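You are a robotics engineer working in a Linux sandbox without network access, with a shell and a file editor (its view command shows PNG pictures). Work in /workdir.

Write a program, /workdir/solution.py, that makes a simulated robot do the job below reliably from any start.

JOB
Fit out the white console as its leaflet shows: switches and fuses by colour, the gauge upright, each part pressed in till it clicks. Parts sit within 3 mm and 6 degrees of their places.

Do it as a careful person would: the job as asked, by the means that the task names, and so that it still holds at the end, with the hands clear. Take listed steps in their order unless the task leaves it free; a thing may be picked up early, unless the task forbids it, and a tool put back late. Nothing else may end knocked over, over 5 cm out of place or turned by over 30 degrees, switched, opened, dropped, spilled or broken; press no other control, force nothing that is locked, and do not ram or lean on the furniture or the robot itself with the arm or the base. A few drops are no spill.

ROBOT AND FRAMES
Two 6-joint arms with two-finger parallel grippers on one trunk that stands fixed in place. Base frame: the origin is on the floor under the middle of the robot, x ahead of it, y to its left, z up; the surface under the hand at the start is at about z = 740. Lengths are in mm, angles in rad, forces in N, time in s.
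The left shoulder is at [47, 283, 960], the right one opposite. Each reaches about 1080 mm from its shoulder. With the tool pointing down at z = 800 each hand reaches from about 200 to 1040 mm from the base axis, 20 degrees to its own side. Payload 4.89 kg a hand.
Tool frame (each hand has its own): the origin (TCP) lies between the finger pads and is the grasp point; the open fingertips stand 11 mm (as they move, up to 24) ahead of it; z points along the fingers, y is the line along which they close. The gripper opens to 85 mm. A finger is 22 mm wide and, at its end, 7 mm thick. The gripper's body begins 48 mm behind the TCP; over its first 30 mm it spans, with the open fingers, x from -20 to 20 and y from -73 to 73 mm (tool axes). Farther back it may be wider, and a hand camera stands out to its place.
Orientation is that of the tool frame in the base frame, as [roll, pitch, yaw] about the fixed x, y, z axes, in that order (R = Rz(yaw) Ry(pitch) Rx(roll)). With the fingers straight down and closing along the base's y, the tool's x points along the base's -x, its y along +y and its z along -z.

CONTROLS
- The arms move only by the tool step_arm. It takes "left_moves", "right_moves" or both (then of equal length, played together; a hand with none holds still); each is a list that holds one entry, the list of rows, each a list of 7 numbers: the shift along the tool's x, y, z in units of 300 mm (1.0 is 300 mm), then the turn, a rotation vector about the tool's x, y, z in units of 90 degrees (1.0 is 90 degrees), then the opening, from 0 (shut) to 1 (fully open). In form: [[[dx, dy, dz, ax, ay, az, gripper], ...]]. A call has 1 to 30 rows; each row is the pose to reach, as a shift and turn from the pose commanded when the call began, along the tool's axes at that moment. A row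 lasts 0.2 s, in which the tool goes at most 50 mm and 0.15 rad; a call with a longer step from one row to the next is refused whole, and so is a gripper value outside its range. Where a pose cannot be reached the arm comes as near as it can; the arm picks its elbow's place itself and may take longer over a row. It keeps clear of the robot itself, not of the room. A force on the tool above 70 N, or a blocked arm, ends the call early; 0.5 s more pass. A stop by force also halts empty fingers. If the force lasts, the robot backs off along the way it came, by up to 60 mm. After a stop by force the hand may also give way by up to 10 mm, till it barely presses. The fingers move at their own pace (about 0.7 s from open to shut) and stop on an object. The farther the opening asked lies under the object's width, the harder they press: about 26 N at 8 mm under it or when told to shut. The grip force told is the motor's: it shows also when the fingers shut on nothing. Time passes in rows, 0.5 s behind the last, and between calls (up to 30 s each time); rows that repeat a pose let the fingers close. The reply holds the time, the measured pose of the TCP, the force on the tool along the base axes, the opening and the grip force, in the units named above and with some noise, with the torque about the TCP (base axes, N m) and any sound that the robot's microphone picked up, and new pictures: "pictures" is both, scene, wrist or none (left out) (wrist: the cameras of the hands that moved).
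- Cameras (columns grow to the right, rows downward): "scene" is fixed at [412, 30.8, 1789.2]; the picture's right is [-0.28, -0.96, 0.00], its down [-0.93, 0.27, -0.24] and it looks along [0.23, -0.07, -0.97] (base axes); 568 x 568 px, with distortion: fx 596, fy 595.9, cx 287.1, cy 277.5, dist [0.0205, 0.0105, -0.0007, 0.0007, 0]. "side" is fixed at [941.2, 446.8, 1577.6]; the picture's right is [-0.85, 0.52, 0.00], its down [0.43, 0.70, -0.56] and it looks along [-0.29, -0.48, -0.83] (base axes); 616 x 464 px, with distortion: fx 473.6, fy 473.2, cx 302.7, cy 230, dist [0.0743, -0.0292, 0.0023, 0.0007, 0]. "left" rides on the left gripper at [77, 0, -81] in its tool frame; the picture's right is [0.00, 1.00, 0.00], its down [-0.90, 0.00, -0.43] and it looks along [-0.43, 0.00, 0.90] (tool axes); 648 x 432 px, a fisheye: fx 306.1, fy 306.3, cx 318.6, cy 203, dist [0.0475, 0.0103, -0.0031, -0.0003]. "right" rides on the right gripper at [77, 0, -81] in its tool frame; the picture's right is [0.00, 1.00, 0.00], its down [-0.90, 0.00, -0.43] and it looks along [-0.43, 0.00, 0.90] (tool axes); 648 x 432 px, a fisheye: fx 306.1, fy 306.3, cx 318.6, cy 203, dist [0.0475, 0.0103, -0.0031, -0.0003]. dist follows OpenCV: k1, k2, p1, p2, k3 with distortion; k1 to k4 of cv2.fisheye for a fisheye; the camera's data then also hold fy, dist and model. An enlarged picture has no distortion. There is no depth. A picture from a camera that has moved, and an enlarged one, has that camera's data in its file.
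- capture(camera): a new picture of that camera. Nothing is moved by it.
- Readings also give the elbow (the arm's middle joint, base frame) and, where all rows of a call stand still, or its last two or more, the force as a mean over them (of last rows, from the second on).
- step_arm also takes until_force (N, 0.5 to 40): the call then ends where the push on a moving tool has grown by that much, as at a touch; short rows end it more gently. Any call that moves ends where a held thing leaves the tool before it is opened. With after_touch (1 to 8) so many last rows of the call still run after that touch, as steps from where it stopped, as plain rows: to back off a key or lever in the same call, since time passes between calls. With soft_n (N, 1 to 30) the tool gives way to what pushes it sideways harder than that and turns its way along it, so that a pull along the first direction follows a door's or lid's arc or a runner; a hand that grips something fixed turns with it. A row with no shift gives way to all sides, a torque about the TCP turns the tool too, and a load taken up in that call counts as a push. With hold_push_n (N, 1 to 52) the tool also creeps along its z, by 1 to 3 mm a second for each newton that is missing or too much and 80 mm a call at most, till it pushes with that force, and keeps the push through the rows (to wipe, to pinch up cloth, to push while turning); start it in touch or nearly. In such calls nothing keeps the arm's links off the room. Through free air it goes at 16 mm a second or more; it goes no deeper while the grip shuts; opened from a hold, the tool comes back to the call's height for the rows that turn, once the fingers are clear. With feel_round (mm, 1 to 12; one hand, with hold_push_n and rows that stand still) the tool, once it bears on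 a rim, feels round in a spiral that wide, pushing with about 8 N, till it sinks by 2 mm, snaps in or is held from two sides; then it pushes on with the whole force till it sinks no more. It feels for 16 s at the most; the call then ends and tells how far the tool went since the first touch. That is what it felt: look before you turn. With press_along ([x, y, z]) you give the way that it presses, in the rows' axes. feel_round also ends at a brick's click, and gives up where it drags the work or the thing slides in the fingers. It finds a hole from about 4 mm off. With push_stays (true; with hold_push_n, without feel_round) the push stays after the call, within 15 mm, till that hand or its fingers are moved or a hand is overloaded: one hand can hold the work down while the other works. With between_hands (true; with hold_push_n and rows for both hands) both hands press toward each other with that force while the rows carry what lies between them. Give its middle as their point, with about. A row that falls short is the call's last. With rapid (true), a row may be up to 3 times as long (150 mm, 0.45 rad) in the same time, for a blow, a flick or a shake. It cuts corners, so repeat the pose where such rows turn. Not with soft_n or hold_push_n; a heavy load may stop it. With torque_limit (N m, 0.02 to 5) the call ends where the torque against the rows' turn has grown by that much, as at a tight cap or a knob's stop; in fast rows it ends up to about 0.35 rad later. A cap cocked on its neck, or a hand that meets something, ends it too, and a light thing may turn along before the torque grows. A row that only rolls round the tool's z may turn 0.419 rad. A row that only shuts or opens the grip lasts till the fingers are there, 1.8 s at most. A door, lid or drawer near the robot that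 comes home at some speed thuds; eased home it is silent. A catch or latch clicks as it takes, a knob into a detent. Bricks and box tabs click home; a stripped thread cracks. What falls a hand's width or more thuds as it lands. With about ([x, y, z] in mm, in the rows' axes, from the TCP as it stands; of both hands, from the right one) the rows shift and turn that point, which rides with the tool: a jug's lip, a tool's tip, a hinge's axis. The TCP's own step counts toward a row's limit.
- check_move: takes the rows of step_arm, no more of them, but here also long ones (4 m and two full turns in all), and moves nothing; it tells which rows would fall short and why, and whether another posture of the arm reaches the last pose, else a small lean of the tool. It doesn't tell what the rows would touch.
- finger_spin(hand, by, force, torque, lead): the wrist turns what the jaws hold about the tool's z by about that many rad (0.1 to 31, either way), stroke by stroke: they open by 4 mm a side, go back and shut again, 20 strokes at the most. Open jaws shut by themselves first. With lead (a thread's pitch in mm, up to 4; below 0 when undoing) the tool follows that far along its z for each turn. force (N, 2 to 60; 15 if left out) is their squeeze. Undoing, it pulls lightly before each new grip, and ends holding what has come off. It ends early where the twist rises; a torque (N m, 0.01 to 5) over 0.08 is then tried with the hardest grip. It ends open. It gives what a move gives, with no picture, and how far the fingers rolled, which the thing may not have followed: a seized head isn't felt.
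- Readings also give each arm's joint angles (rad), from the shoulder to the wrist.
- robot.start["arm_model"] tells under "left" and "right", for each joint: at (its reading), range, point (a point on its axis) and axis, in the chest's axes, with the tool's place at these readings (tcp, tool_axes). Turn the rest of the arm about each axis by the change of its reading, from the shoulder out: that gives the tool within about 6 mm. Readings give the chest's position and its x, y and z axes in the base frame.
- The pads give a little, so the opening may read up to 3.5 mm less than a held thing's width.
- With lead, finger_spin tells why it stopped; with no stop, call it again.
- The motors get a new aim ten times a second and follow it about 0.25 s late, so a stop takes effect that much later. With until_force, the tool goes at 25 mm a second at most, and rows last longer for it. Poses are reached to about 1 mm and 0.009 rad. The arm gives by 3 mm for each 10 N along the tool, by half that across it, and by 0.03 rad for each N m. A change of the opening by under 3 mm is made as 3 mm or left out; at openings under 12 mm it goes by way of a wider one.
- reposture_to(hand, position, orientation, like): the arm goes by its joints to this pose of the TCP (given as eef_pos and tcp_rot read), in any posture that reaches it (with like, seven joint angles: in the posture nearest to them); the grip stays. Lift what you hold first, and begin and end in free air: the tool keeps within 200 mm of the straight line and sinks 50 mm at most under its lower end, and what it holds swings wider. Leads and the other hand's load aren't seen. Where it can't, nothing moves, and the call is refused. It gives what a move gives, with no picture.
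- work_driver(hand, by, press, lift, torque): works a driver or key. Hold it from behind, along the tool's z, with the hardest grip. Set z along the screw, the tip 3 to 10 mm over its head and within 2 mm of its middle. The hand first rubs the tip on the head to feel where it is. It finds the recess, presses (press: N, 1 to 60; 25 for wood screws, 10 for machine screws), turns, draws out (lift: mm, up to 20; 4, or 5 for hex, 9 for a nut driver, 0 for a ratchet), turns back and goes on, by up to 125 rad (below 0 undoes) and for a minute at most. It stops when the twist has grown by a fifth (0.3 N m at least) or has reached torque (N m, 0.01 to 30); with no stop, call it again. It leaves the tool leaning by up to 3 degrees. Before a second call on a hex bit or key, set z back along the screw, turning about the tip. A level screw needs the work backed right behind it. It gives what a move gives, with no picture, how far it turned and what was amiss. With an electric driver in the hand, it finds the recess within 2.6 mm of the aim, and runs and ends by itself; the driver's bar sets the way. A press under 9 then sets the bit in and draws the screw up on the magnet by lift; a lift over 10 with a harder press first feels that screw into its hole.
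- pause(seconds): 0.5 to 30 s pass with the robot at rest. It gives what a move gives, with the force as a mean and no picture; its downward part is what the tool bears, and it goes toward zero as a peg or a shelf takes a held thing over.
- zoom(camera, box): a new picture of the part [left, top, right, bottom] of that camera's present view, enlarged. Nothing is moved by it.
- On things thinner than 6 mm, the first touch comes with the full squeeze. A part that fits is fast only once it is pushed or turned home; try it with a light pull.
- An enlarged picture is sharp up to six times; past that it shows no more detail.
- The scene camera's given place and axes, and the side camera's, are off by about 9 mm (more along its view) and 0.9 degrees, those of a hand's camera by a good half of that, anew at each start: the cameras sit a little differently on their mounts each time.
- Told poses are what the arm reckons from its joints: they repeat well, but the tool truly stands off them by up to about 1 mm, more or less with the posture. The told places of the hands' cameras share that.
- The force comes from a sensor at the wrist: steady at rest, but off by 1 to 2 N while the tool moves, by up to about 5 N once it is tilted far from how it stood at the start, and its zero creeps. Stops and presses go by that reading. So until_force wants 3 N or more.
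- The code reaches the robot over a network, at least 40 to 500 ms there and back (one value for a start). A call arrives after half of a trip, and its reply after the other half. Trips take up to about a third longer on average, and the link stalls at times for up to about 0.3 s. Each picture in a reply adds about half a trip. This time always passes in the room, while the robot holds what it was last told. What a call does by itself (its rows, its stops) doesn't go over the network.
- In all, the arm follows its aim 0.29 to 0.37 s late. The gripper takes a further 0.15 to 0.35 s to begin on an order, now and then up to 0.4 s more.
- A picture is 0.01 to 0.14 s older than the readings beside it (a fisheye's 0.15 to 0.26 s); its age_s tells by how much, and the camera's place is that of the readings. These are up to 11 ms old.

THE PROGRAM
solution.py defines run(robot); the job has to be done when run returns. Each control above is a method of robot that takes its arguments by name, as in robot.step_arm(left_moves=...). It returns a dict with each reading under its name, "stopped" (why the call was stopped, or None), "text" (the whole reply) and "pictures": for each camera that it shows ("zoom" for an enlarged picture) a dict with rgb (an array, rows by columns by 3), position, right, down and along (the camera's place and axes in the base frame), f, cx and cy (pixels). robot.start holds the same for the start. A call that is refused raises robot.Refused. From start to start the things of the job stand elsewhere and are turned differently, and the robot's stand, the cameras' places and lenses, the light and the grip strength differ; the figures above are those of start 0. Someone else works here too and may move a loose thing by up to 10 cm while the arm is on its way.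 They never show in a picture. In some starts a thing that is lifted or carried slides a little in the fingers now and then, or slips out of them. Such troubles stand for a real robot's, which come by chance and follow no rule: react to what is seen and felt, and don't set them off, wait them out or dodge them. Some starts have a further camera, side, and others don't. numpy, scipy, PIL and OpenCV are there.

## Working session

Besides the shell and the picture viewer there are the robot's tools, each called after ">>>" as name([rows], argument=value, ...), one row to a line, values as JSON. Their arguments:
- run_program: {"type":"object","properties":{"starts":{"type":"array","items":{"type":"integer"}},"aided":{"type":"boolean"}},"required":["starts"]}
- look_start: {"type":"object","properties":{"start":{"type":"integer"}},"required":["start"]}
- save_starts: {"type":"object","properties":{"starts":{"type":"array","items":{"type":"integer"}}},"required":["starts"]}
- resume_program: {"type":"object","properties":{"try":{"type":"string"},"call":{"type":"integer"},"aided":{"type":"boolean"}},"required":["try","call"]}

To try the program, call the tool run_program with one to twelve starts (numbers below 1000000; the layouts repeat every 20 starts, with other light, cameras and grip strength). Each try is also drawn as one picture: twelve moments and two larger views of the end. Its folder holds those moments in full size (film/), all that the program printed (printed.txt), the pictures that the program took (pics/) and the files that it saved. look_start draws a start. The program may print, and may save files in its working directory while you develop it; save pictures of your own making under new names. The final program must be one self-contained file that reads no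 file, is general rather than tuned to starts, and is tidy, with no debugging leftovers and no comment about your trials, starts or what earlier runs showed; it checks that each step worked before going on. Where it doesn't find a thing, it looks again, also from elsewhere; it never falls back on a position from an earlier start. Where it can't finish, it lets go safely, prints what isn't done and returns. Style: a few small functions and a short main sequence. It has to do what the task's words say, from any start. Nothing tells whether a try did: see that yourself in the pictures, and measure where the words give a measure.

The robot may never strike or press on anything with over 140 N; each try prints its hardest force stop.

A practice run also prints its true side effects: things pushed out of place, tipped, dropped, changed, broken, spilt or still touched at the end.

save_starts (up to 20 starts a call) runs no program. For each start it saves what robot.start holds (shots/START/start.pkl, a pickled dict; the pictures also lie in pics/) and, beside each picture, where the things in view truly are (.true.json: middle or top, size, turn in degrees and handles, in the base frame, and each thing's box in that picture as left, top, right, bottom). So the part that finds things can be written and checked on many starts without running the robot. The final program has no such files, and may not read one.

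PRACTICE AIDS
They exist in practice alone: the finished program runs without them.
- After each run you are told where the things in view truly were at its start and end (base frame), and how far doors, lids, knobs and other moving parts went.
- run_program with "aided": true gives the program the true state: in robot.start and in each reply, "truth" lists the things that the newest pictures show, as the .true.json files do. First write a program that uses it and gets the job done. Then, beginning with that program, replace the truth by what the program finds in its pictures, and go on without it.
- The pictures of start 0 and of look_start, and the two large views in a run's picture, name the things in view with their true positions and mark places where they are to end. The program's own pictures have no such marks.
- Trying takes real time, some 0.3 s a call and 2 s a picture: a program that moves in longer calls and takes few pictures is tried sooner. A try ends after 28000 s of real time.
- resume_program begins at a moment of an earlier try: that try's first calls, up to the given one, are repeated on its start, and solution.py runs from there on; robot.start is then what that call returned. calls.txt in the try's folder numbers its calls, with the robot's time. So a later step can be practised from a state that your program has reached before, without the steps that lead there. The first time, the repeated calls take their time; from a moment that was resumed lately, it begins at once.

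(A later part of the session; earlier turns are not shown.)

View /workdir/tmp/m0.png

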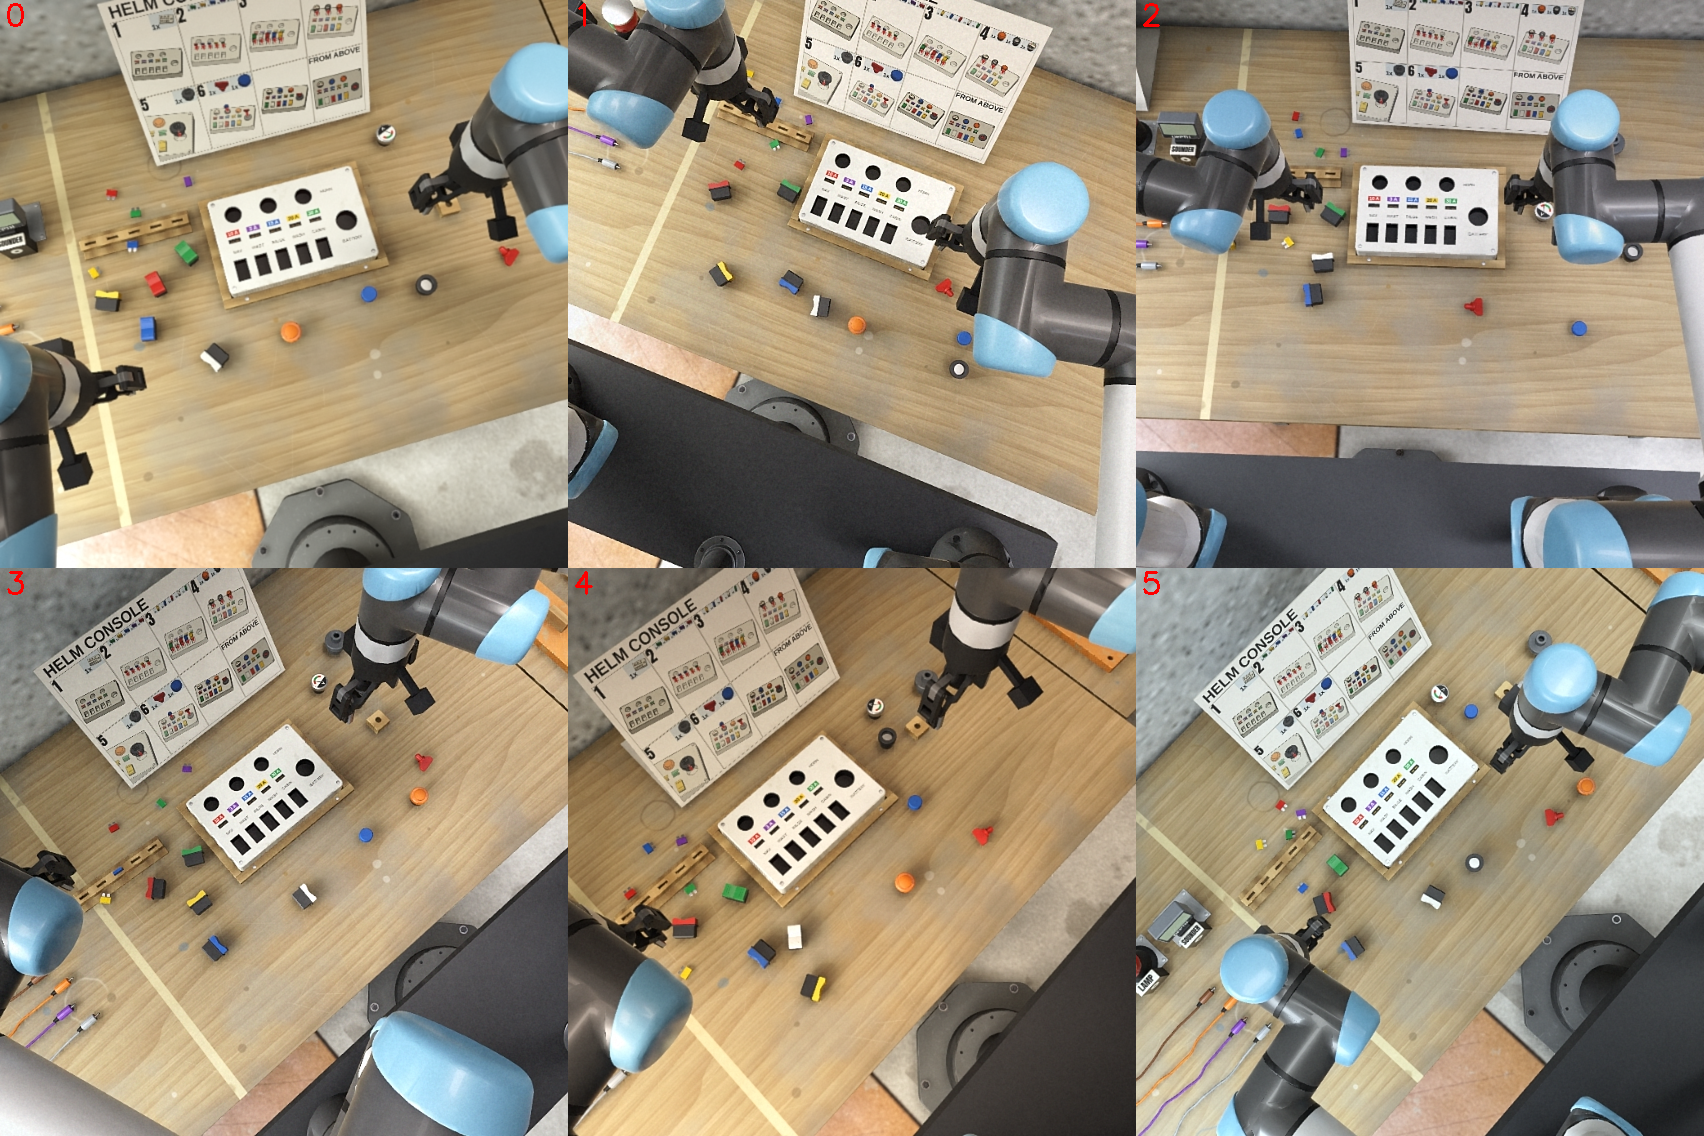

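View /workdir/tmp/m1.png

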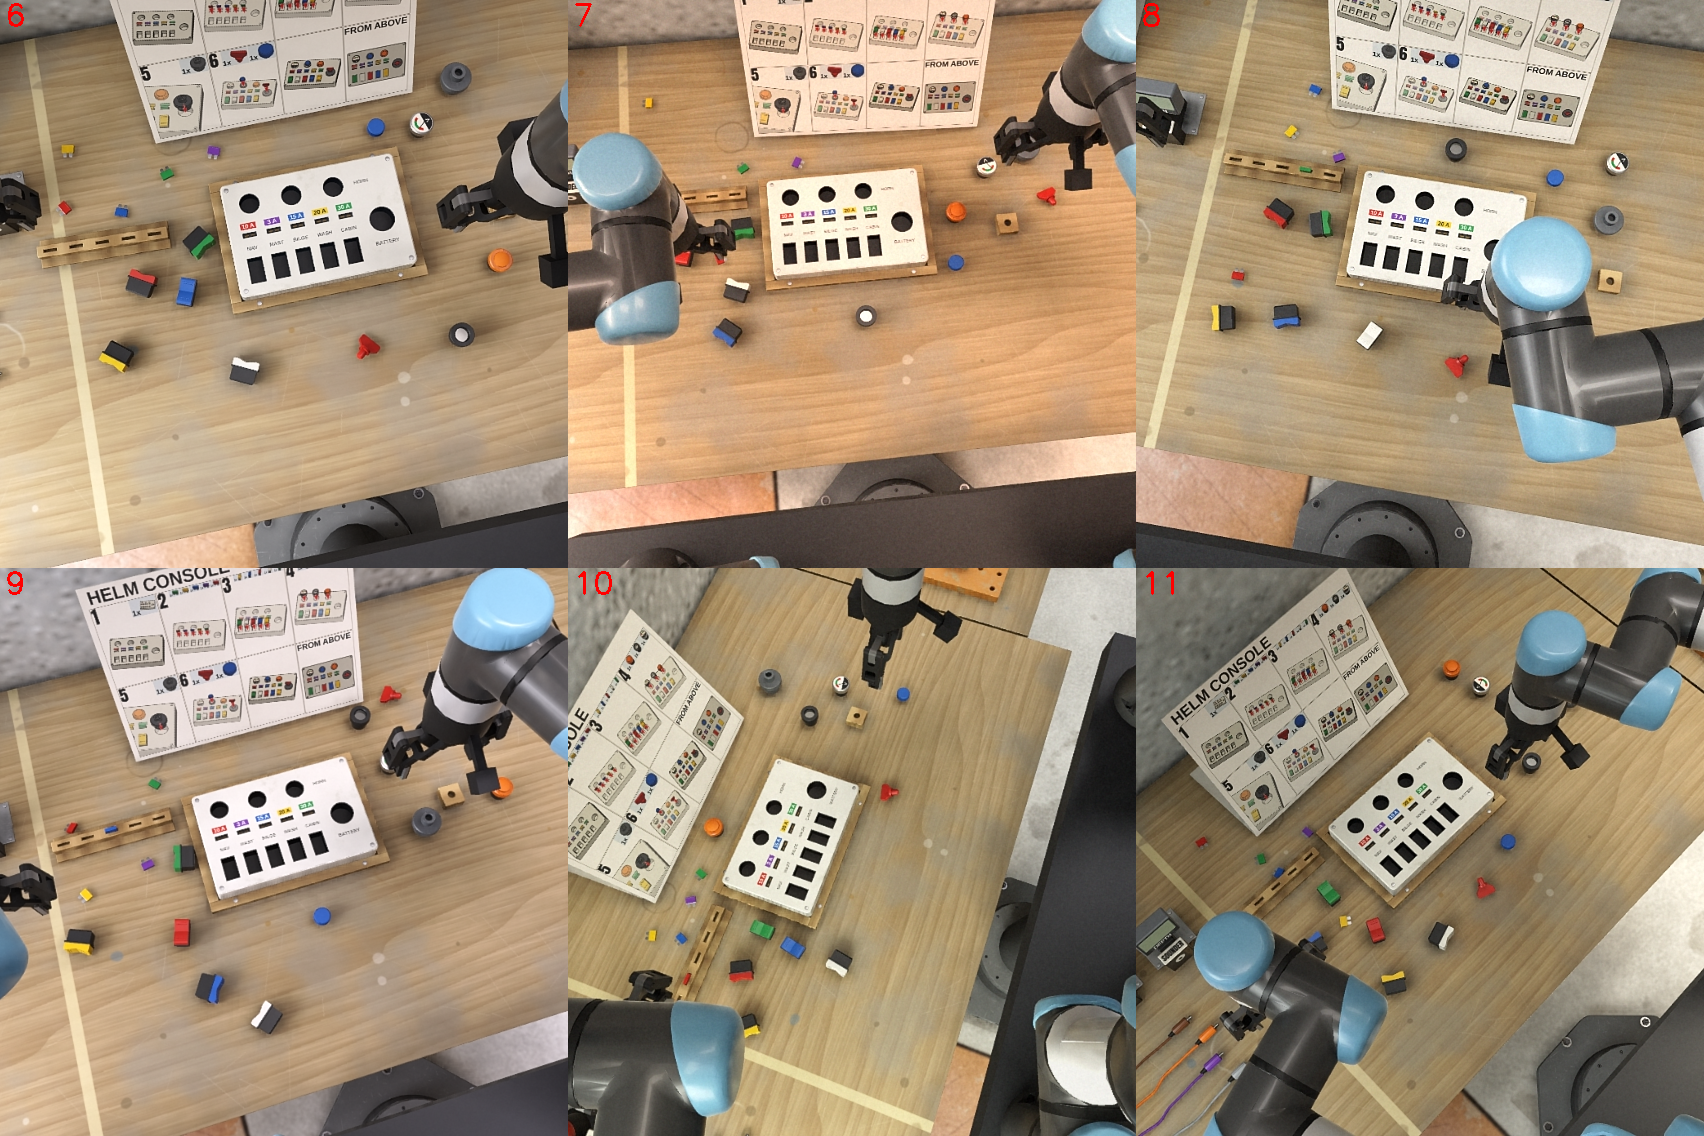

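```bash
cd /workdir; cat > tmp/t.py <<'E'
import json,glob
T={}
for s in range(20):
    for f in glob.glob(f'shots/{s}/pics/*.true.json'):
        for t in json.load(open(f))['things']:
            T.setdefault(t['name'],{})[s]=t
for n,v in T.items():
    print(n,v[0]['size'] if 0 in v else '', set(k for t in v.values() for k in t))
    print('  ',' | '.join(f"{s}:{t['centre'][0]:.0f},{t['centre'][1]:.0f},{t['centre'][2]:.0f} y{t['yaw']:.0f} t{t['tilt']}" for s,t in v.items()))
E
python3 tmp/t.py
cat > solution.py <<'E'
import numpy as np, pickle
from PIL import Image
def run(robot):
    P=robot.start['pictures']['scene']
    print(robot.start.get('truth'))
    for i,b in enumerate([[95,0,235,100],[225,0,375,100],[120,70,250,170],[245,40,380,140],[195,150,395,310],[70,170,220,330],[340,100,540,320]]):
        r=robot.zoom(camera='scene',box=b)
        print(r['text'], {k:(v if k!='rgb' else v.shape) for k,v in r['pictures']['zoom'].items()})
    r=robot.zoom(camera='right',box=[310,300,480,420])
    print(r['text'], {k:(v if k!='rgb' else v.shape) for k,v in r['pictures']['zoom'].items()})
E
```

```text
green rocker switch [24.0, 42.0, 34.0] {'foot_top_z', 'size', 'box', 'yaw', 'centre', 'tilt', 'name'}
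   0:745,123,757 y-64 t0 | 1:595,156,752 y172 t84 | 2:628,115,752 y148 t84 | 3:634,318,752 y154 t84 | 4:656,224,757 y-60 t0 | 5:724,227,757 y-92 t0 | 6:650,163,752 y33 t84 | 7:647,267,752 y2 t84 | 8:676,175,752 y106 t84 | 9:632,302,752 y-103 t86 | 10:619,269,757 y-92 t0 | 11:731,247,757 y-94 t0 | 12:688,214,757 y-90 t0 | 13:686,201,757 y-74 t0 | 14:494,164,752 y66 t84 | 15:744,333,752 y30 t84 | 16:689,264,752 y30 t84 | 17:636,186,752 y-176 t84 | 18:734,191,752 y157 t84 | 19:628,275,752 y-68 t84
white rocker switch [24.0, 42.0, 34.0] {'foot_top_z', 'size', 'box', 'yaw', 'centre', 'tilt', 'name'}
   0:553,119,752 y-56 t84 | 1:402,8,752 y-77 t84 | 2:528,128,752 y-172 t84 | 3:428,205,752 y89 t84 | 4:523,204,757 y-129 t0 | 5:543,146,752 y-77 t84 | 6:442,132,752 y153 t84 | 7:533,283,752 y158 t84 | 8:507,60,757 y-117 t0 | 9:346,243,752 y-140 t84 | 10:467,275,752 y-100 t84 | 11:534,157,752 y17 t84 | 12:496,93,752 y23 t84 | 13:464,93,757 y-99 t0 | 14:482,-21,752 y81 t84 | 15:555,278,752 y30 t84 | 16:554,279,757 y-123 t0 | 17:539,144,752 y-135 t84 | 18:581,141,752 y71 t84 | 19:444,209,752 y-63 t84
red rocker switch [24.0, 42.0, 34.0] {'foot_top_z', 'size', 'box', 'yaw', 'centre', 'tilt', 'name'}
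   0:704,188,757 y-77 t0 | 1:544,284,752 y-147 t84 | 2:624,221,752 y179 t84 | 3:631,415,752 y-134 t84 | 4:674,329,752 y137 t84 | 5:694,301,752 y60 t84 | 6:604,261,752 y149 t84 | 7:607,369,757 y-105 t0 | 8:683,247,752 y-26 t84 | 9:509,334,757 y-106 t0 | 10:628,349,752 y-63 t84 | 11:621,235,757 y-115 t0 | 12:639,287,752 y115 t84 | 13:607,200,752 y7 t84 | 14:613,213,757 y-51 t0 | 15:610,403,752 y-149 t84 | 16:668,358,757 y-63 t0 | 17:652,254,757 y-85 t0 | 18:733,298,752 y-88 t84 | 19:648,351,752 y19 t84
blue rocker switch [24.0, 42.0, 34.0] {'foot_top_z', 'size', 'box', 'yaw', 'centre', 'tilt', 'name'}
   0:630,218,757 y-99 t0 | 1:426,80,752 y-11 t84 | 2:465,142,752 y-79 t84 | 3:464,400,752 y94 t84 | 4:545,263,752 y-85 t84 | 5:593,326,752 y-103 t84 | 6:576,194,757 y-112 t0 | 7:462,303,752 y-40 t84 | 8:516,200,752 y16 t84 | 9:415,315,752 y58 t84 | 10:555,280,757 y-101 t0 | 11:681,330,752 y170 t84 | 12:602,202,752 y-92 t84 | 13:434,183,752 y-144 t84 | 14:445,242,752 y-108 t84 | 15:706,431,752 y65 t84 | 16:461,307,757 y-96 t0 | 17:561,232,752 y15 t84 | 18:624,214,757 y-72 t0 | 19:527,317,752 y-68 t84
yellow rocker switch [24.0, 42.0, 34.0] {'foot_top_z', 'size', 'box', 'yaw', 'centre', 'tilt', 'name'}
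   0:700,278,752 y160 t84 | 1:389,214,752 y146 t84 | 2:566,324,752 y12 t84 | 3:551,367,752 y178 t84 | 4:440,240,752 y26 t84 | 5:596,419,752 y59 t84 | 6:503,315,752 y-39 t84 | 7:611,433,752 y-74 t84 | 8:496,300,752 y-76 t84 | 9:545,493,752 y-23 t84 | 10:582,434,752 y-49 t84 | 11:532,277,752 y148 t84 | 12:511,250,752 y58 t84 | 13:516,176,752 y-2 t84 | 14:499,307,752 y-93 t84 | 15:566,492,752 y-12 t84 | 16:637,443,752 y137 t84 | 17:591,302,752 y-78 t84 | 18:674,303,752 y-95 t84 | 19:500,417,752 y56 t84
red fuse [19.0, 5.0, 19.0] {'foot_top_z', 'size', 'box', 'yaw', 'centre', 'tilt', 'name'}
   0:900,235,742 y70 t87 | 1:613,272,742 y-100 t87 | 2:842,204,742 y172 t87 | 3:793,405,742 y-100 t87 | 4:799,358,742 y-92 t87 | 5:892,215,742 y98 t87 | 6:748,363,742 y30 t87 | 7:598,309,742 y-164 t87 | 8:572,295,742 y-90 t87 | 9:743,473,744 y-35 t73 | 10:710,395,762 y-90 t0 | 11:978,345,742 y80 t87 | 12:699,316,742 y150 t87 | 13:797,281,742 y-100 t87 | 14:660,332,745 y-99 t106 | 15:943,382,742 y79 t87 | 16:818,453,742 y60 t87 | 17:773,317,762 y-94 t0 | 18:810,295,762 y-90 t0 | 19:587,419,742 y-36 t87
purple fuse [19.0, 5.0, 19.0] {'foot_top_z', 'size', 'box', 'yaw', 'centre', 'tilt', 'name'}
   0:887,88,742 y180 t87 | 1:756,175,742 y-147 t87 | 2:765,101,742 y-179 t87 | 3:797,210,742 y-132 t87 | 4:812,227,742 y-113 t87 | 5:851,201,742 y54 t87 | 6:792,115,742 y68 t87 | 7:768,156,742 y151 t87 | 8:801,170,742 y-60 t87 | 9:645,364,742 y-79 t87 | 10:771,264,742 y31 t87 | 11:855,193,742 y4 t87 | 12:823,22,742 y7 t87 | 13:833,131,742 y-46 t87 | 14:772,117,742 y-56 t87 | 15:827,292,742 y-89 t87 | 16:836,235,742 y155 t87 | 17:698,175,742 y28 t87 | 18:847,85,749 y86 t180 | 19:745,259,742 y-152 t87
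blue fuse [19.0, 5.0, 19.0] {'foot_top_z', 'size', 'box', 'yaw', 'centre', 'tilt', 'name'}
   0:789,216,748 y76 t87 | 1:764,250,742 y-180 t87 | 2:803,201,742 y17 t87 | 3:703,449,762 y-93 t0 | 4:842,278,742 y173 t87 | 5:750,308,742 y-89 t87 | 6:728,273,742 y70 t87 | 7:669,375,742 y147 t87 | 8:910,234,742 y73 t87 | 9:710,405,762 y-90 t0 | 10:760,336,742 y155 t87 | 11:833,284,748 y-69 t87 | 12:794,248,749 y108 t180 | 13:648,266,742 y155 t87 | 14:691,267,762 y-88 t0 | 15:989,377,742 y-110 t87 | 16:837,304,742 y-58 t87 | 17:824,251,742 y-7 t87 | 18:769,256,742 y96 t87 | 19:710,355,762 y-90 t0
yellow fuse [19.0, 5.0, 19.0] {'foot_top_z', 'size', 'box', 'yaw', 'centre', 'tilt', 'name'}
   0:761,292,742 y-159 t87 | 1:796,331,742 y94 t87 | 2:570,202,742 y40 t87 | 3:682,502,747 y-133 t106 | 4:619,379,742 y-75 t87 | 5:869,299,742 y146 t87 | 6:841,341,742 y80 t87 | 7:916,430,742 y-4 t87 | 8:829,256,742 y151 t87 | 9:619,473,742 y27 t87 | 10:814,348,742 y-70 t87 | 11:677,259,742 y145 t87 | 12:898,257,742 y74 t87 | 13:844,272,742 y128 t87 | 14:689,306,762 y-88 t0 | 15:906,459,742 y-48 t87 | 16:824,367,742 y-32 t87 | 17:744,315,745 y-90 t104 | 18:783,312,745 y-89 t107 | 19:793,349,742 y95 t87
green fuse [19.0, 5.0, 19.0] {'foot_top_z', 'size', 'box', 'yaw', 'centre', 'tilt', 'name'}
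   0:854,198,742 y-97 t87 | 1:676,220,745 y135 t76 | 2:764,155,742 y-20 t87 | 3:769,302,742 y8 t87 | 4:724,277,742 y84 t87 | 5:838,245,746 y138 t93 | 6:774,195,742 y-74 t87 | 7:769,261,742 y-58 t87 | 8:760,215,762 y-90 t0 | 9:785,317,742 y-136 t87 | 10:778,211,742 y-21 t87 | 11:878,290,742 y-26 t87 | 12:802,204,742 y17 t87 | 13:859,196,742 y-57 t87 | 14:766,221,742 y26 t87 | 15:872,346,742 y-111 t87 | 16:720,353,742 y46 t87 | 17:705,262,742 y-68 t87 | 18:911,210,742 y26 t87 | 19:761,331,742 y-130 t87
volt gauge [37.0, 37.0, 31.0] {'foot_top_z', 'size', 'box', 'yaw', 'centre', 'tilt', 'name'}
   0:870,-290,755 y113 t0 | 1:767,-274,755 y-13 t0 | 2:644,-295,755 y-122 t0 | 3:755,-121,755 y-73 t0 | 4:746,-227,755 y121 t0 | 5:807,-165,755 y-4 t0 | 6:763,-214,755 y15 t0 | 7:719,-186,755 y101 t0 | 8:858,-296,755 y37 t0 | 9:695,-80,755 y-11 t0 | 10:665,-263,755 y-80 t0 | 11:833,-263,755 y180 t0 | 12:819,-209,755 y84 t0 | 13:728,-250,755 y-76 t0 | 14:664,-233,755 y89 t0 | 15:684,-72,755 y-146 t0 | 16:837,-11,755 y173 t0 | 17:659,-237,755 y27 t0 | 18:809,-239,755 y-94 t0 | 19:678,-156,755 y-115 t0
black power outlet [36.0, 34.0, 32.0] {'foot_top_z', 'size', 'box', 'yaw', 'centre', 'tilt', 'name'}
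   0:575,-270,756 y51 t0 | 1:388,-287,756 y-96 t0 | 2:567,-462,756 y-107 t0 | 3:674,-157,756 y-146 t0 | 4:682,-195,756 y166 t0 | 5:528,43,756 y109 t0 | 6:429,-195,756 y133 t0 | 7:464,64,756 y135 t0 | 8:837,-26,756 y115 t0 | 9:794,-58,756 y167 t0 | 10:700,-174,756 y-165 t0 | 11:647,-208,756 y169 t0 | 12:752,-400,756 y-67 t0 | 13:841,-27,756 y119 t0 | 14:492,-202,756 y133 t0 | 15:886,38,756 y149 t0 | 16:624,-136,756 y-74 t0 | 17:492,7,756 y35 t0 | 18:873,-348,756 y-16 t0 | 19:543,-183,756 y14 t0
blue dust cap [27.0, 27.0, 20.0] {'foot_top_z', 'size', 'box', 'yaw', 'centre', 'tilt', 'name'}
   0:588,-170,750 y-175 t0 | 1:449,-278,750 y-52 t0 | 2:416,-361,750 y-32 t0 | 3:442,29,750 y21 t0 | 4:551,-136,750 y35 t0 | 5:737,-183,750 y146 t0 | 6:776,-146,750 y118 t0 | 7:546,-107,750 y-78 t0 | 8:820,-198,750 y87 t0 | 9:472,115,750 y11 t0 | 10:536,-294,750 y-160 t0 | 11:570,-60,750 y122 t0 | 12:462,-82,750 y-129 t0 | 13:524,104,750 y108 t0 | 14:546,-277,750 y-171 t0 | 15:896,-132,750 y-6 t0 | 16:389,-108,750 y-57 t0 | 17:808,-152,750 y42 t0 | 18:765,-389,750 y-95 t0 | 19:459,-70,750 y-34 t0
orange horn button [35.0, 35.0, 35.0] {'foot_top_z', 'size', 'box', 'yaw', 'centre', 'tilt', 'name'}
   0:558,-19,757 y128 t0 | 1:394,-72,757 y1 t0 | 2:710,-299,757 y-39 t0 | 3:431,-105,757 y-8 t0 | 4:455,-3,757 y-8 t0 | 5:465,-219,757 y178 t0 | 6:527,-280,757 y-88 t0 | 7:637,-118,757 y-106 t0 | 8:652,-233,757 y-48 t0 | 9:595,-243,757 y78 t0 | 10:785,118,757 y-166 t0 | 11:903,-251,757 y119 t0 | 12:497,-197,757 y104 t0 | 13:836,-141,757 y49 t0 | 14:762,-77,757 y121 t0 | 15:590,174,757 y-31 t0 | 16:781,-101,757 y-6 t0 | 17:499,-149,757 y40 t0 | 18:724,-224,757 y-151 t0 | 19:506,-276,757 y88 t0
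grey battery switch [48.0, 48.0, 47.0] {'foot_top_z', 'size', 'box', 'yaw', 'centre', 'tilt', 'name'}
   0:794,-454,763 y57 t0 | 1:783,-357,763 y-57 t0 | 2:790,-430,763 y-100 t0 | 3:805,-213,763 y-77 t0 | 4:715,-345,763 y-168 t0 | 5:727,-378,763 y18 t0 | 6:826,-285,763 y-27 t0 | 7:748,-265,763 y166 t0 | 8:758,-293,763 y92 t0 | 9:572,-99,763 y171 t0 | 10:809,-222,763 y145 t0 | 11:692,-376,763 y155 t0 | 12:811,-299,763 y-109 t0 | 13:716,-410,763 y-127 t0 | 14:795,-387,763 y-44 t0 | 15:824,-119,763 y-9 t0 | 16:850,-199,763 y-129 t0 | 17:897,-317,763 y-13 t0 | 18:790,-321,763 y14 t0 | 19:866,-245,763 y-73 t0
red battery key [34.0, 18.0, 35.0] {'foot_top_z', 'size', 'box', 'yaw', 'centre', 'tilt', 'name'}
   0:594,-433,748 y-50 t109 | 1:528,-213,748 y147 t108 | 2:453,-163,748 y4 t108 | 3:485,-170,748 y-77 t108 | 4:416,-183,748 y167 t108 | 5:471,-136,748 y141 t109 | 6:438,-53,748 y39 t108 | 7:654,-296,748 y108 t109 | 8:488,-88,748 y-131 t108 | 9:828,-132,748 y143 t109 | 10:490,-75,748 y103 t108 | 11:544,36,748 y-108 t109 | 12:526,-80,748 y-30 t109 | 13:526,-84,748 y107 t108 | 14:463,-283,748 y75 t109 | 15:751,-80,748 y21 t109 | 16:601,-219,748 y98 t109 | 17:504,-342,748 y-179 t108 | 18:594,-219,748 y-166 t109 | 19:406,-181,748 y-43 t108
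```

>>> run_program(starts=[0], aided=true)

```text
start 0: the program ran to its end; ended at 2 s after 8 calls; force stops 0; side effects: none; picture: runs/002_start0/film.png
truly, at the start (base frame, mm): green rocker switch middle [745.0, 123.0, 757.0], turned -64.0 degrees; white rocker switch middle [553.0, 119.0, 752.0], turned -56.0 degrees; red rocker switch middle [704.0, 188.0, 757.0], turned -77.0 degrees; blue rocker switch middle [630.0, 218.0, 757.0], turned -99.0 degrees; yellow rocker switch middle [700.0, 278.0, 752.0], turned 160.0 degrees; red fuse middle [900.0, 235.0, 742.0], turned 70.0 degrees; purple fuse middle [887.0, 88.0, 742.0], turned 180.0 degrees; blue fuse middle [789.0, 216.0, 748.0], turned 76.0 degrees; yellow fuse middle [761.0, 292.0, 742.0], turned -159.0 degrees; green fuse middle [854.0, 198.0, 742.0], turned -97.0 degrees; volt gauge middle [870.0, -290.0, 755.0], turned 113.0 degrees; black power outlet middle [575.0, -270.0, 756.0], turned 51.0 degrees; blue dust cap middle [588.0, -170.0, 750.0], turned -175.0 degrees; orange horn button middle [558.0, -19.0, 757.0], turned 128.0 degrees; grey battery switch middle [794.0, -454.0, 763.0], turned 57.0 degrees; red battery key middle [594.0, -433.0, 748.0], turned -50.0 degrees
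truly, at the end (base frame, mm): green rocker switch middle [745.0, 123.0, 757.0], turned -64.0 degrees; white rocker switch middle [553.0, 119.0, 752.0], turned -56.0 degrees; red rocker switch middle [704.0, 188.0, 757.0], turned -77.0 degrees; blue rocker switch middle [630.0, 218.0, 757.0], turned -99.0 degrees; yellow rocker switch middle [700.0, 278.0, 752.0], turned 160.0 degrees; red fuse middle [900.0, 235.0, 742.0], turned 70.0 degrees; purple fuse middle [887.0, 88.0, 742.0], turned 180.0 degrees; blue fuse middle [789.0, 216.0, 748.0], turned 76.0 degrees; yellow fuse middle [761.0, 292.0, 742.0], turned -159.0 degrees; green fuse middle [854.0, 198.0, 742.0], turned -97.0 degrees; volt gauge middle [870.0, -290.0, 755.0], turned 113.0 degrees; black power outlet middle [575.0, -270.0, 756.0], turned 51.0 degrees; blue dust cap middle [588.0, -170.0, 750.0], turned -175.0 degrees; orange horn button middle [558.0, -19.0, 757.0], turned 128.0 degrees; grey battery switch middle [794.0, -454.0, 763.0], turned 57.0 degrees; red battery key middle [594.0, -433.0, 748.0], turned -50.0 degrees
0, 18.0, 35.0], 'yaw': -50.0, 'tilt': 109, 'foot_top_z': [734.0, 762.0]}]
4.07 times; it has an f, cx and cy of its own {'position': array([ 412. ,   30.8, 1789.2]), 'right': array([-0.2783, -0.9605,  0.    ]), 'down': array([-0.933 ,  0.2703, -0.2376]), 'along': array([ 0.2282, -0.0661, -0.9714]), 'f': 2427.6, 'cx': 779.4, 'cy': 1181.7, 'age_s': 0.029, 'rgb': (568, 568, 3)}
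3.80 times; it has an f, cx and cy of its own {'position': array([ 412. ,   30.8, 1789.2]), 'right': array([-0.2783, -0.9605,  0.    ]), 'down': array([-0.933 ,  0.2703, -0.2376]), 'along': array([ 0.2282, -0.0661, -0.9714]), 'f': 2262.3, 'cx': 235.3, 'cy': 1101.3, 'age_s': 0.013, 'rgb': (568, 568, 3)}
4.38 times; it has an f, cx and cy of its own {'position': array([ 412. ,   30.8, 1789.2]), 'right': array([-0.2783, -0.9605,  0.    ]), 'down': array([-0.933 ,  0.2703, -0.2376]), 'along': array([ 0.2282, -0.0661, -0.9714]), 'f': 2609.1, 'cx': 729.8, 'cy': 971.4, 'age_s': 0.031, 'rgb': (568, 568, 3)}
4.22 times; it has an f, cx and cy of its own {'position': array([ 412. ,   30.8, 1789.2]), 'right': array([-0.2783, -0.9605,  0.    ]), 'down': array([-0.933 ,  0.2703, -0.2376]), 'along': array([ 0.2282, -0.0661, -0.9714]), 'f': 2512.8, 'cx': 177.2, 'cy': 1071.7, 'age_s': 0.015, 'rgb': (568, 568, 3)}
2.84 times; it has an f, cx and cy of its own {'position': array([ 412. ,   30.8, 1789.2]), 'right': array([-0.2783, -0.9605,  0.    ]), 'down': array([-0.933 ,  0.2703, -0.2376]), 'along': array([ 0.2282, -0.0661, -0.9714]), 'f': 1693.2, 'cx': 261.6, 'cy': 418.6, 'age_s': 0.022, 'rgb': (568, 568, 3)}
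3.55 times; it has an f, cx and cy of its own {'position': array([ 412. ,   30.8, 1789.2]), 'right': array([-0.2783, -0.9605,  0.    ]), 'down': array([-0.933 ,  0.2703, -0.2376]), 'along': array([ 0.2282, -0.0661, -0.9714]), 'f': 2117.0, 'cx': 787.8, 'cy': 381.5, 'age_s': 0.026, 'rgb': (568, 568, 3)}
2.59 times; it has an f, cx and cy of its own {'position': array([ 412. ,   30.8, 1789.2]), 'right': array([-0.2783, -0.9605,  0.    ]), 'down': array([-0.933 ,  0.2703, -0.2376]), 'along': array([ 0.2282, -0.0661, -0.9714]), 'f': 1542.4, 'cx': -110.0, 'cy': 458.0, 'age_s': 0.03, 'rgb': (568, 568, 3)}
2.97 times; it has an f, cx and cy of its own {'position': array([ 563.1, -276.7, 1098. ]), 'right': array([-4.e-04,  1.e+00,  9.e-04]), 'down': array([ 0.9031, -0.    ,  0.4295]), 'along': array([ 0.4295,  0.001 , -0.9031]), 'f': 909.4, 'cx': 29.5, 'cy': -239.9, 'age_s': 0.241, 'rgb': (648, 648, 3)}
```

```bash
cd /workdir; ls -R runs/002_start0 | head -60; cat runs/002_start0/calls.txt; cat > tmp/mont.py <<'E'
import sys,cv2,numpy as np
out=sys.argv[1]; cols=int(sys.argv[2]); fs=sys.argv[3:]
import os
sz=int(os.environ.get('SZ',0))
ims=[cv2.imread(f) for f in fs]
if sz: ims=[cv2.resize(i,(sz,int(i.shape[0]*sz/i.shape[1])),interpolation=cv2.INTER_AREA) for i in ims]
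h=max(i.shape[0] for i in ims);w=max(i.shape[1] for i in ims)
rows=(len(ims)+cols-1)//cols
M=np.zeros((h*rows,w*cols,3),np.uint8)
for k,i in enumerate(ims):
    i=i.copy(); cv2.putText(i,os.path.basename(fs[k])[:-4],(3,14),0,.5,(0,0,255),1)
    M[k//cols*h:k//cols*h+i.shape[0],k%cols*w:k%cols*w+i.shape[1]]=i
cv2.imwrite(out,M)
E
python3 tmp/mont.py tmp/a.png 3 $(ls runs/002_start0/pics/*zoom*.png | head -6)
```

```text
runs/002_start0:
calls.txt
film
film.png
pics
printed.txt
solution.py

runs/002_start0/film:
00_0s.png
01_0s.png
02_0s.png
03_0s.png
04_0s.png
05_0s.png
06_2s.png
07_2s.png
08_2s.png
09_2s.png
10_2s.png
11_2s.png

runs/002_start0/pics:
000_left.json
000_left.png
000_right.json
000_right.png
000_scene.json
000_scene.png
000_side.json
000_side.png
001_zoom.json
001_zoom.png
002_zoom.json
002_zoom.png
003_zoom.json
003_zoom.png
004_zoom.json
004_zoom.png
005_zoom.json
005_zoom.png
006_zoom.json
006_zoom.png
007_zoom.json
007_zoom.png
008_zoom.json
008_zoom.png
1 0.1 s zoom
2 0.4 s zoom
3 0.6 s zoom
4 0.9 s zoom
5 1.1 s zoom
6 1.4 s zoom
7 1.6 s zoom
8 1.9 s zoom
```

View /workdir/tmp/a.png

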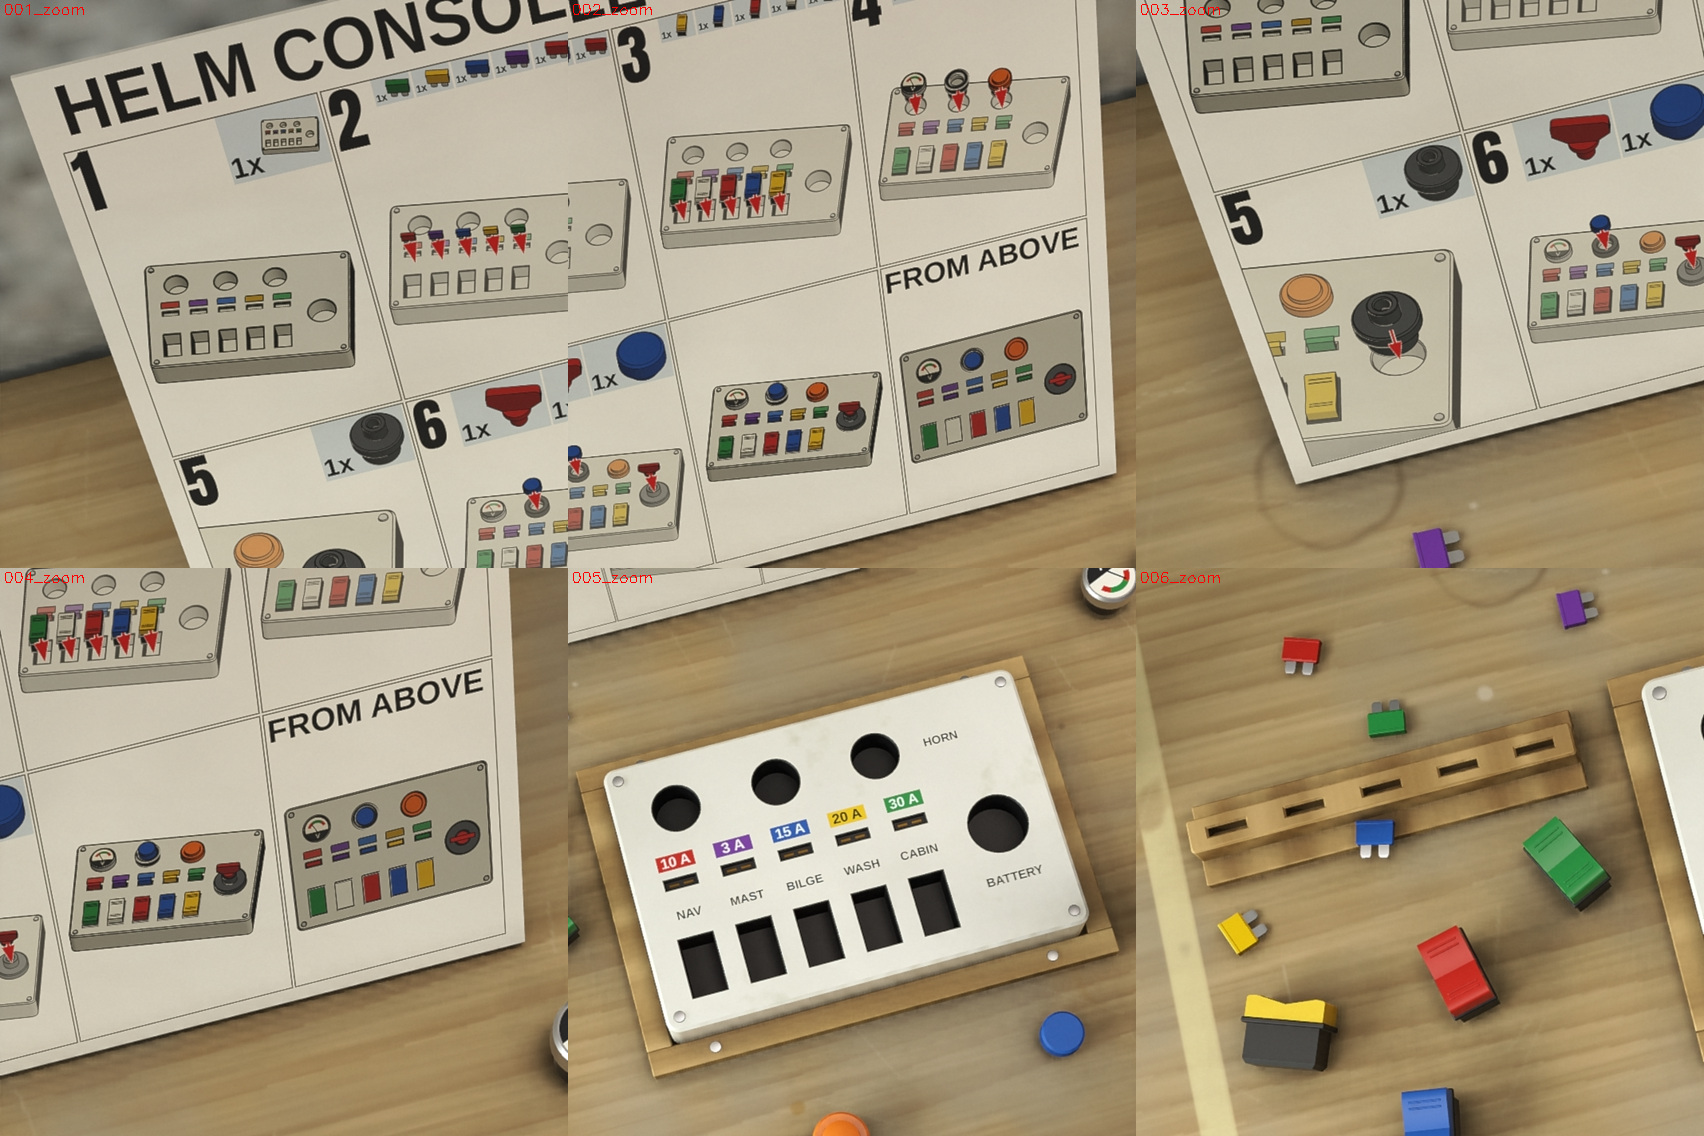

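View /workdir/runs/002_start0/film.png

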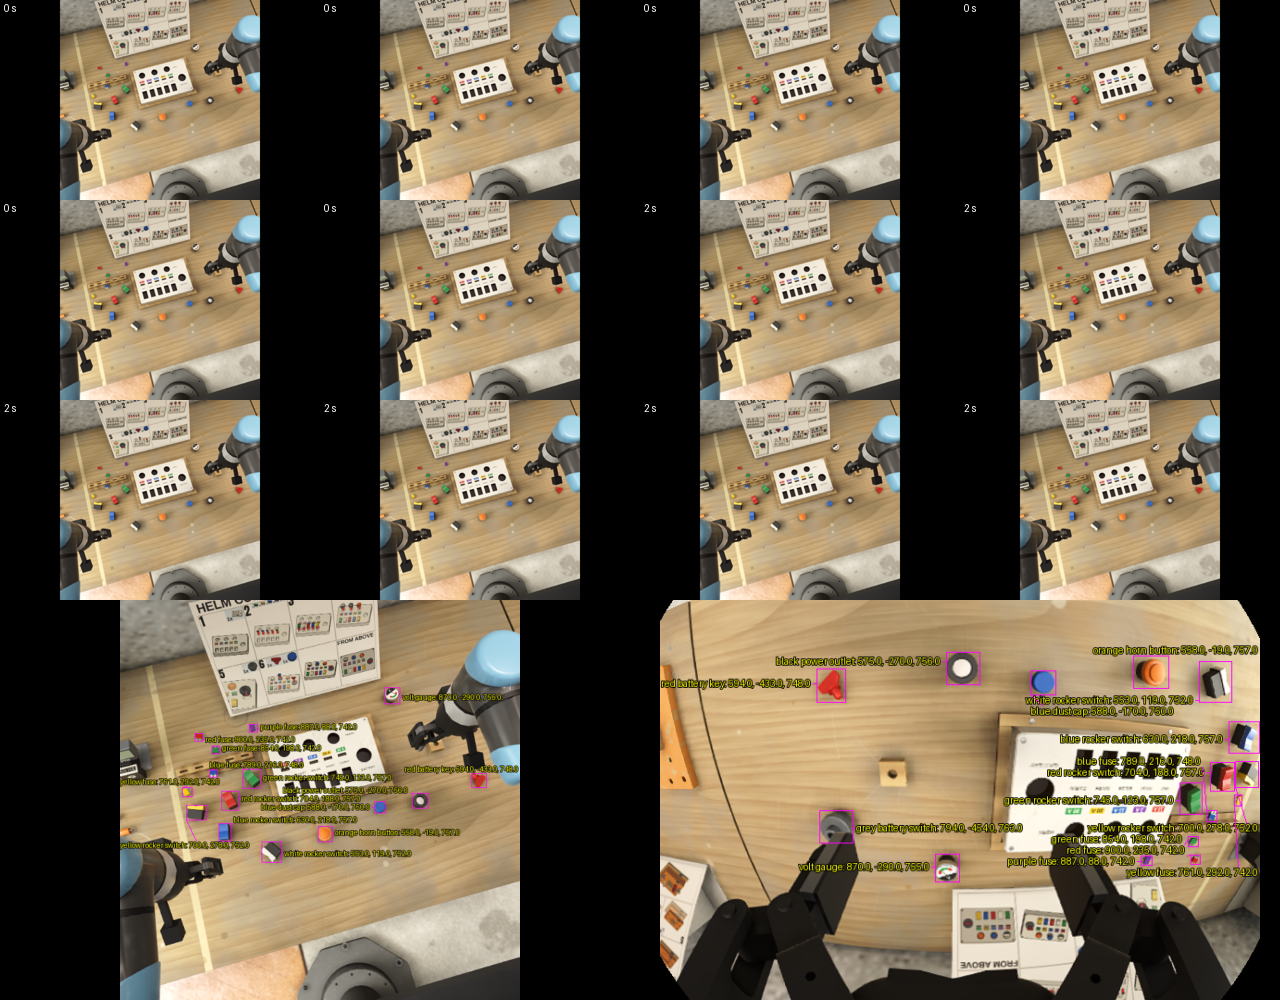

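```bash
cd /workdir; mkdir -p dev; cat > dev/base.py <<'E'
import math, os, pickle, time
import cv2
import numpy as np
from scipy.spatial.transform import Rotation as Rot
np.set_printoptions(precision=2, suppress=True, linewidth=200)

def pose(R=None, p=(0, 0, 0)):
    T = np.eye(4)
    if R is not None: T[:3, :3] = R
    T[:3, 3] = p
    return T
def rot(axis, a): return pose(Rot.from_euler(axis, a).as_matrix())
def shift(x=0, y=0, z=0): return pose(None, (x, y, z))
inv = np.linalg.inv
def down(p, yaw=0.0):
    return shift(*p) @ rot('z', yaw) @ pose(np.diag([-1.0, 1, -1]))
D=math.radians
LOG=[]
class Hand:
    def __init__(s, robot, name):
        s.robot, s.name = robot, name
        s.read(robot.start); s.grip = min(1,s.gap/85)
    def read(s, r):
        n = s.name
        if n+'_eef_pos' not in r: return
        s.T = pose(Rot.from_euler('xyz', r[n+'_tcp_rot']).as_matrix(), r[n+'_eef_pos'])
        s.gap = r[n+'_finger_gap']; s.force = np.array(r[n+'_force']); s.q = np.array(r[n+'_joint angles']); s.last=r
    def rows(s, T, step=40, turn=0.13, hold=0):
        d = inv(s.T) @ T
        v = Rot.from_matrix(d[:3, :3]).as_rotvec()
        n = max(1, math.ceil(np.linalg.norm(d[:3, 3])/step), math.ceil(np.linalg.norm(v)/turn))
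        return [[*(d[:3, 3]*k/n/300), *(v*k/n/(math.pi/2)), s.grip] for k in list(range(1, n+1))+[n]*hold]
    def move(s, T, step=40, turn=0.13, hold=0, **kw):
        while True:
            rows = s.rows(T, step, turn, hold)
            r = s.robot.step_arm(**{s.name+'_moves': [rows[:30]]}, **kw)
            s.read(r)
            if len(rows) <= 30 or r['stopped']: return r
    def open(s, mm):
        s.grip = mm/85
        r = s.robot.step_arm(**{s.name+'_moves': [[[0]*6+[s.grip]]]}); s.read(r); return r
    def err(s,T):
        d=inv(T)@s.T
        return np.r_[d[:3,3],Rot.from_matrix(d[:3,:3]).as_rotvec()*1000]
    def snap(s, tag='', at=None, k=3):
        if at is None:
            r = s.robot.capture(camera=s.name); p = r['pictures'][s.name]
        else:
            C = s.T @ CAM
            u, v = fish(inv(C)[:3] @ np.r_[at, 1])
            h = 324/k
            u=min(max(u,h),648-h); v=min(max(v,h),432-h)
            r = s.robot.zoom(camera=s.name, box=[u-h, v-h, u+h, v+h]); p = r['pictures']['zoom']
        s.read(r)
        LOG.append(dict(tag=tag, hand=s.name, T=s.T.copy(), q=s.q, gap=s.gap, pic=p, truth=r.get('truth')))
        return r
CAM = pose(np.array([[0, 1, 0], [-0.9035, 0, -0.4287], [-0.4287, 0, 0.9035]]).T, (77, 0, -81))
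def fish(c):
    r = math.hypot(c[0], c[1]); t = math.atan2(r, c[2])
    d = t*(1+0.0475*t**2+0.0103*t**4)
    return 318.6+306.1*d*c[0]/r, 203+306.3*d*c[1]/r
def save(): pickle.dump(LOG, open('log.pkl', 'wb'))
def truth(r,name):
    return [t for t in r['truth'] if t['name']==name][0]
E
cat > dev/e1.py <<'E'
def run(robot):
    print(os.getcwd(), os.path.exists('/workdir/dev/base.py'))
    L,R=Hand(robot,'left'),Hand(robot,'right')
    t0=time.time()
    c=np.array([722,-85,775.])
    for k,(dx,dy,z,yaw) in enumerate([(0,0,900,0),(0,0,900,60),(0,0,900,-60),(-30,0,860,120),(20,0,830,0)]):
        T=down((c[0]+dx,c[1]+dy,z),D(yaw))
        r=R.move(T); print('err',R.err(T),r['stopped'],R.q)
        if k==0: print(r['text'])
        r=R.snap('console'); print('err',R.err(T), list(r.keys()) if k==0 else '')
        R.snap('console',c,1.6)
    print('time',time.time()-t0)
    for n in ['volt gauge','black power outlet','blue dust cap','orange horn button','grey battery switch','red battery key']:
        p=np.array(truth(robot.start,n)['centre'])
        for tilt in (0,-40):
            T=down(p)@rot('y',D(tilt))@shift(0,0,-70)
            R.move(shift(0,0,max(0,880-R.T[2,3]))@R.T); R.move(shift(0,0,60)@T)
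            r=R.move(T,hold=2); print(n,'err',R.err(T),r['stopped'])
            R.snap(n,p,3.5)
    R.move(shift(0,0,100)@R.T)
    # finger length
    R.move(down((450,-300,850)))
    for g in (85,60,42,30,20,10,0):
        R.open(g); R.move(down((450,-300,775)))
        r=R.move(down((450,-300,745)),step=2,until_force=4); print(g,R.gap,R.T[:3,3],R.force,r['stopped'])
        if g==85: print(r['text'])
        r=robot.pause(seconds=0.5); R.read(r); print('   ',R.T[:3,3],R.force)
        R.move(shift(0,0,25)@R.T)
    R.move(down((450,-300,900)))
    for n in ['red rocker switch','white rocker switch','yellow rocker switch','yellow fuse','blue fuse']:
        t=truth(robot.start,n);p=np.array(t['centre'])
        for yaw,tilt in ((0,0),(60,-30)):
            T=down(p,D(yaw))@rot('y',D(tilt))@shift(0,0,-70)
            L.move(shift(0,0,max(0,880-L.T[2,3]))@L.T); L.move(shift(0,0,60)@T)
            r=L.move(T,hold=2); print(n,'err',L.err(T),r['stopped'])
            L.snap(n,p,3.5)
    print('time',time.time()-t0)
    save()
E
cat dev/base.py dev/e1.py > solution.py
```

```text
(no output)
```

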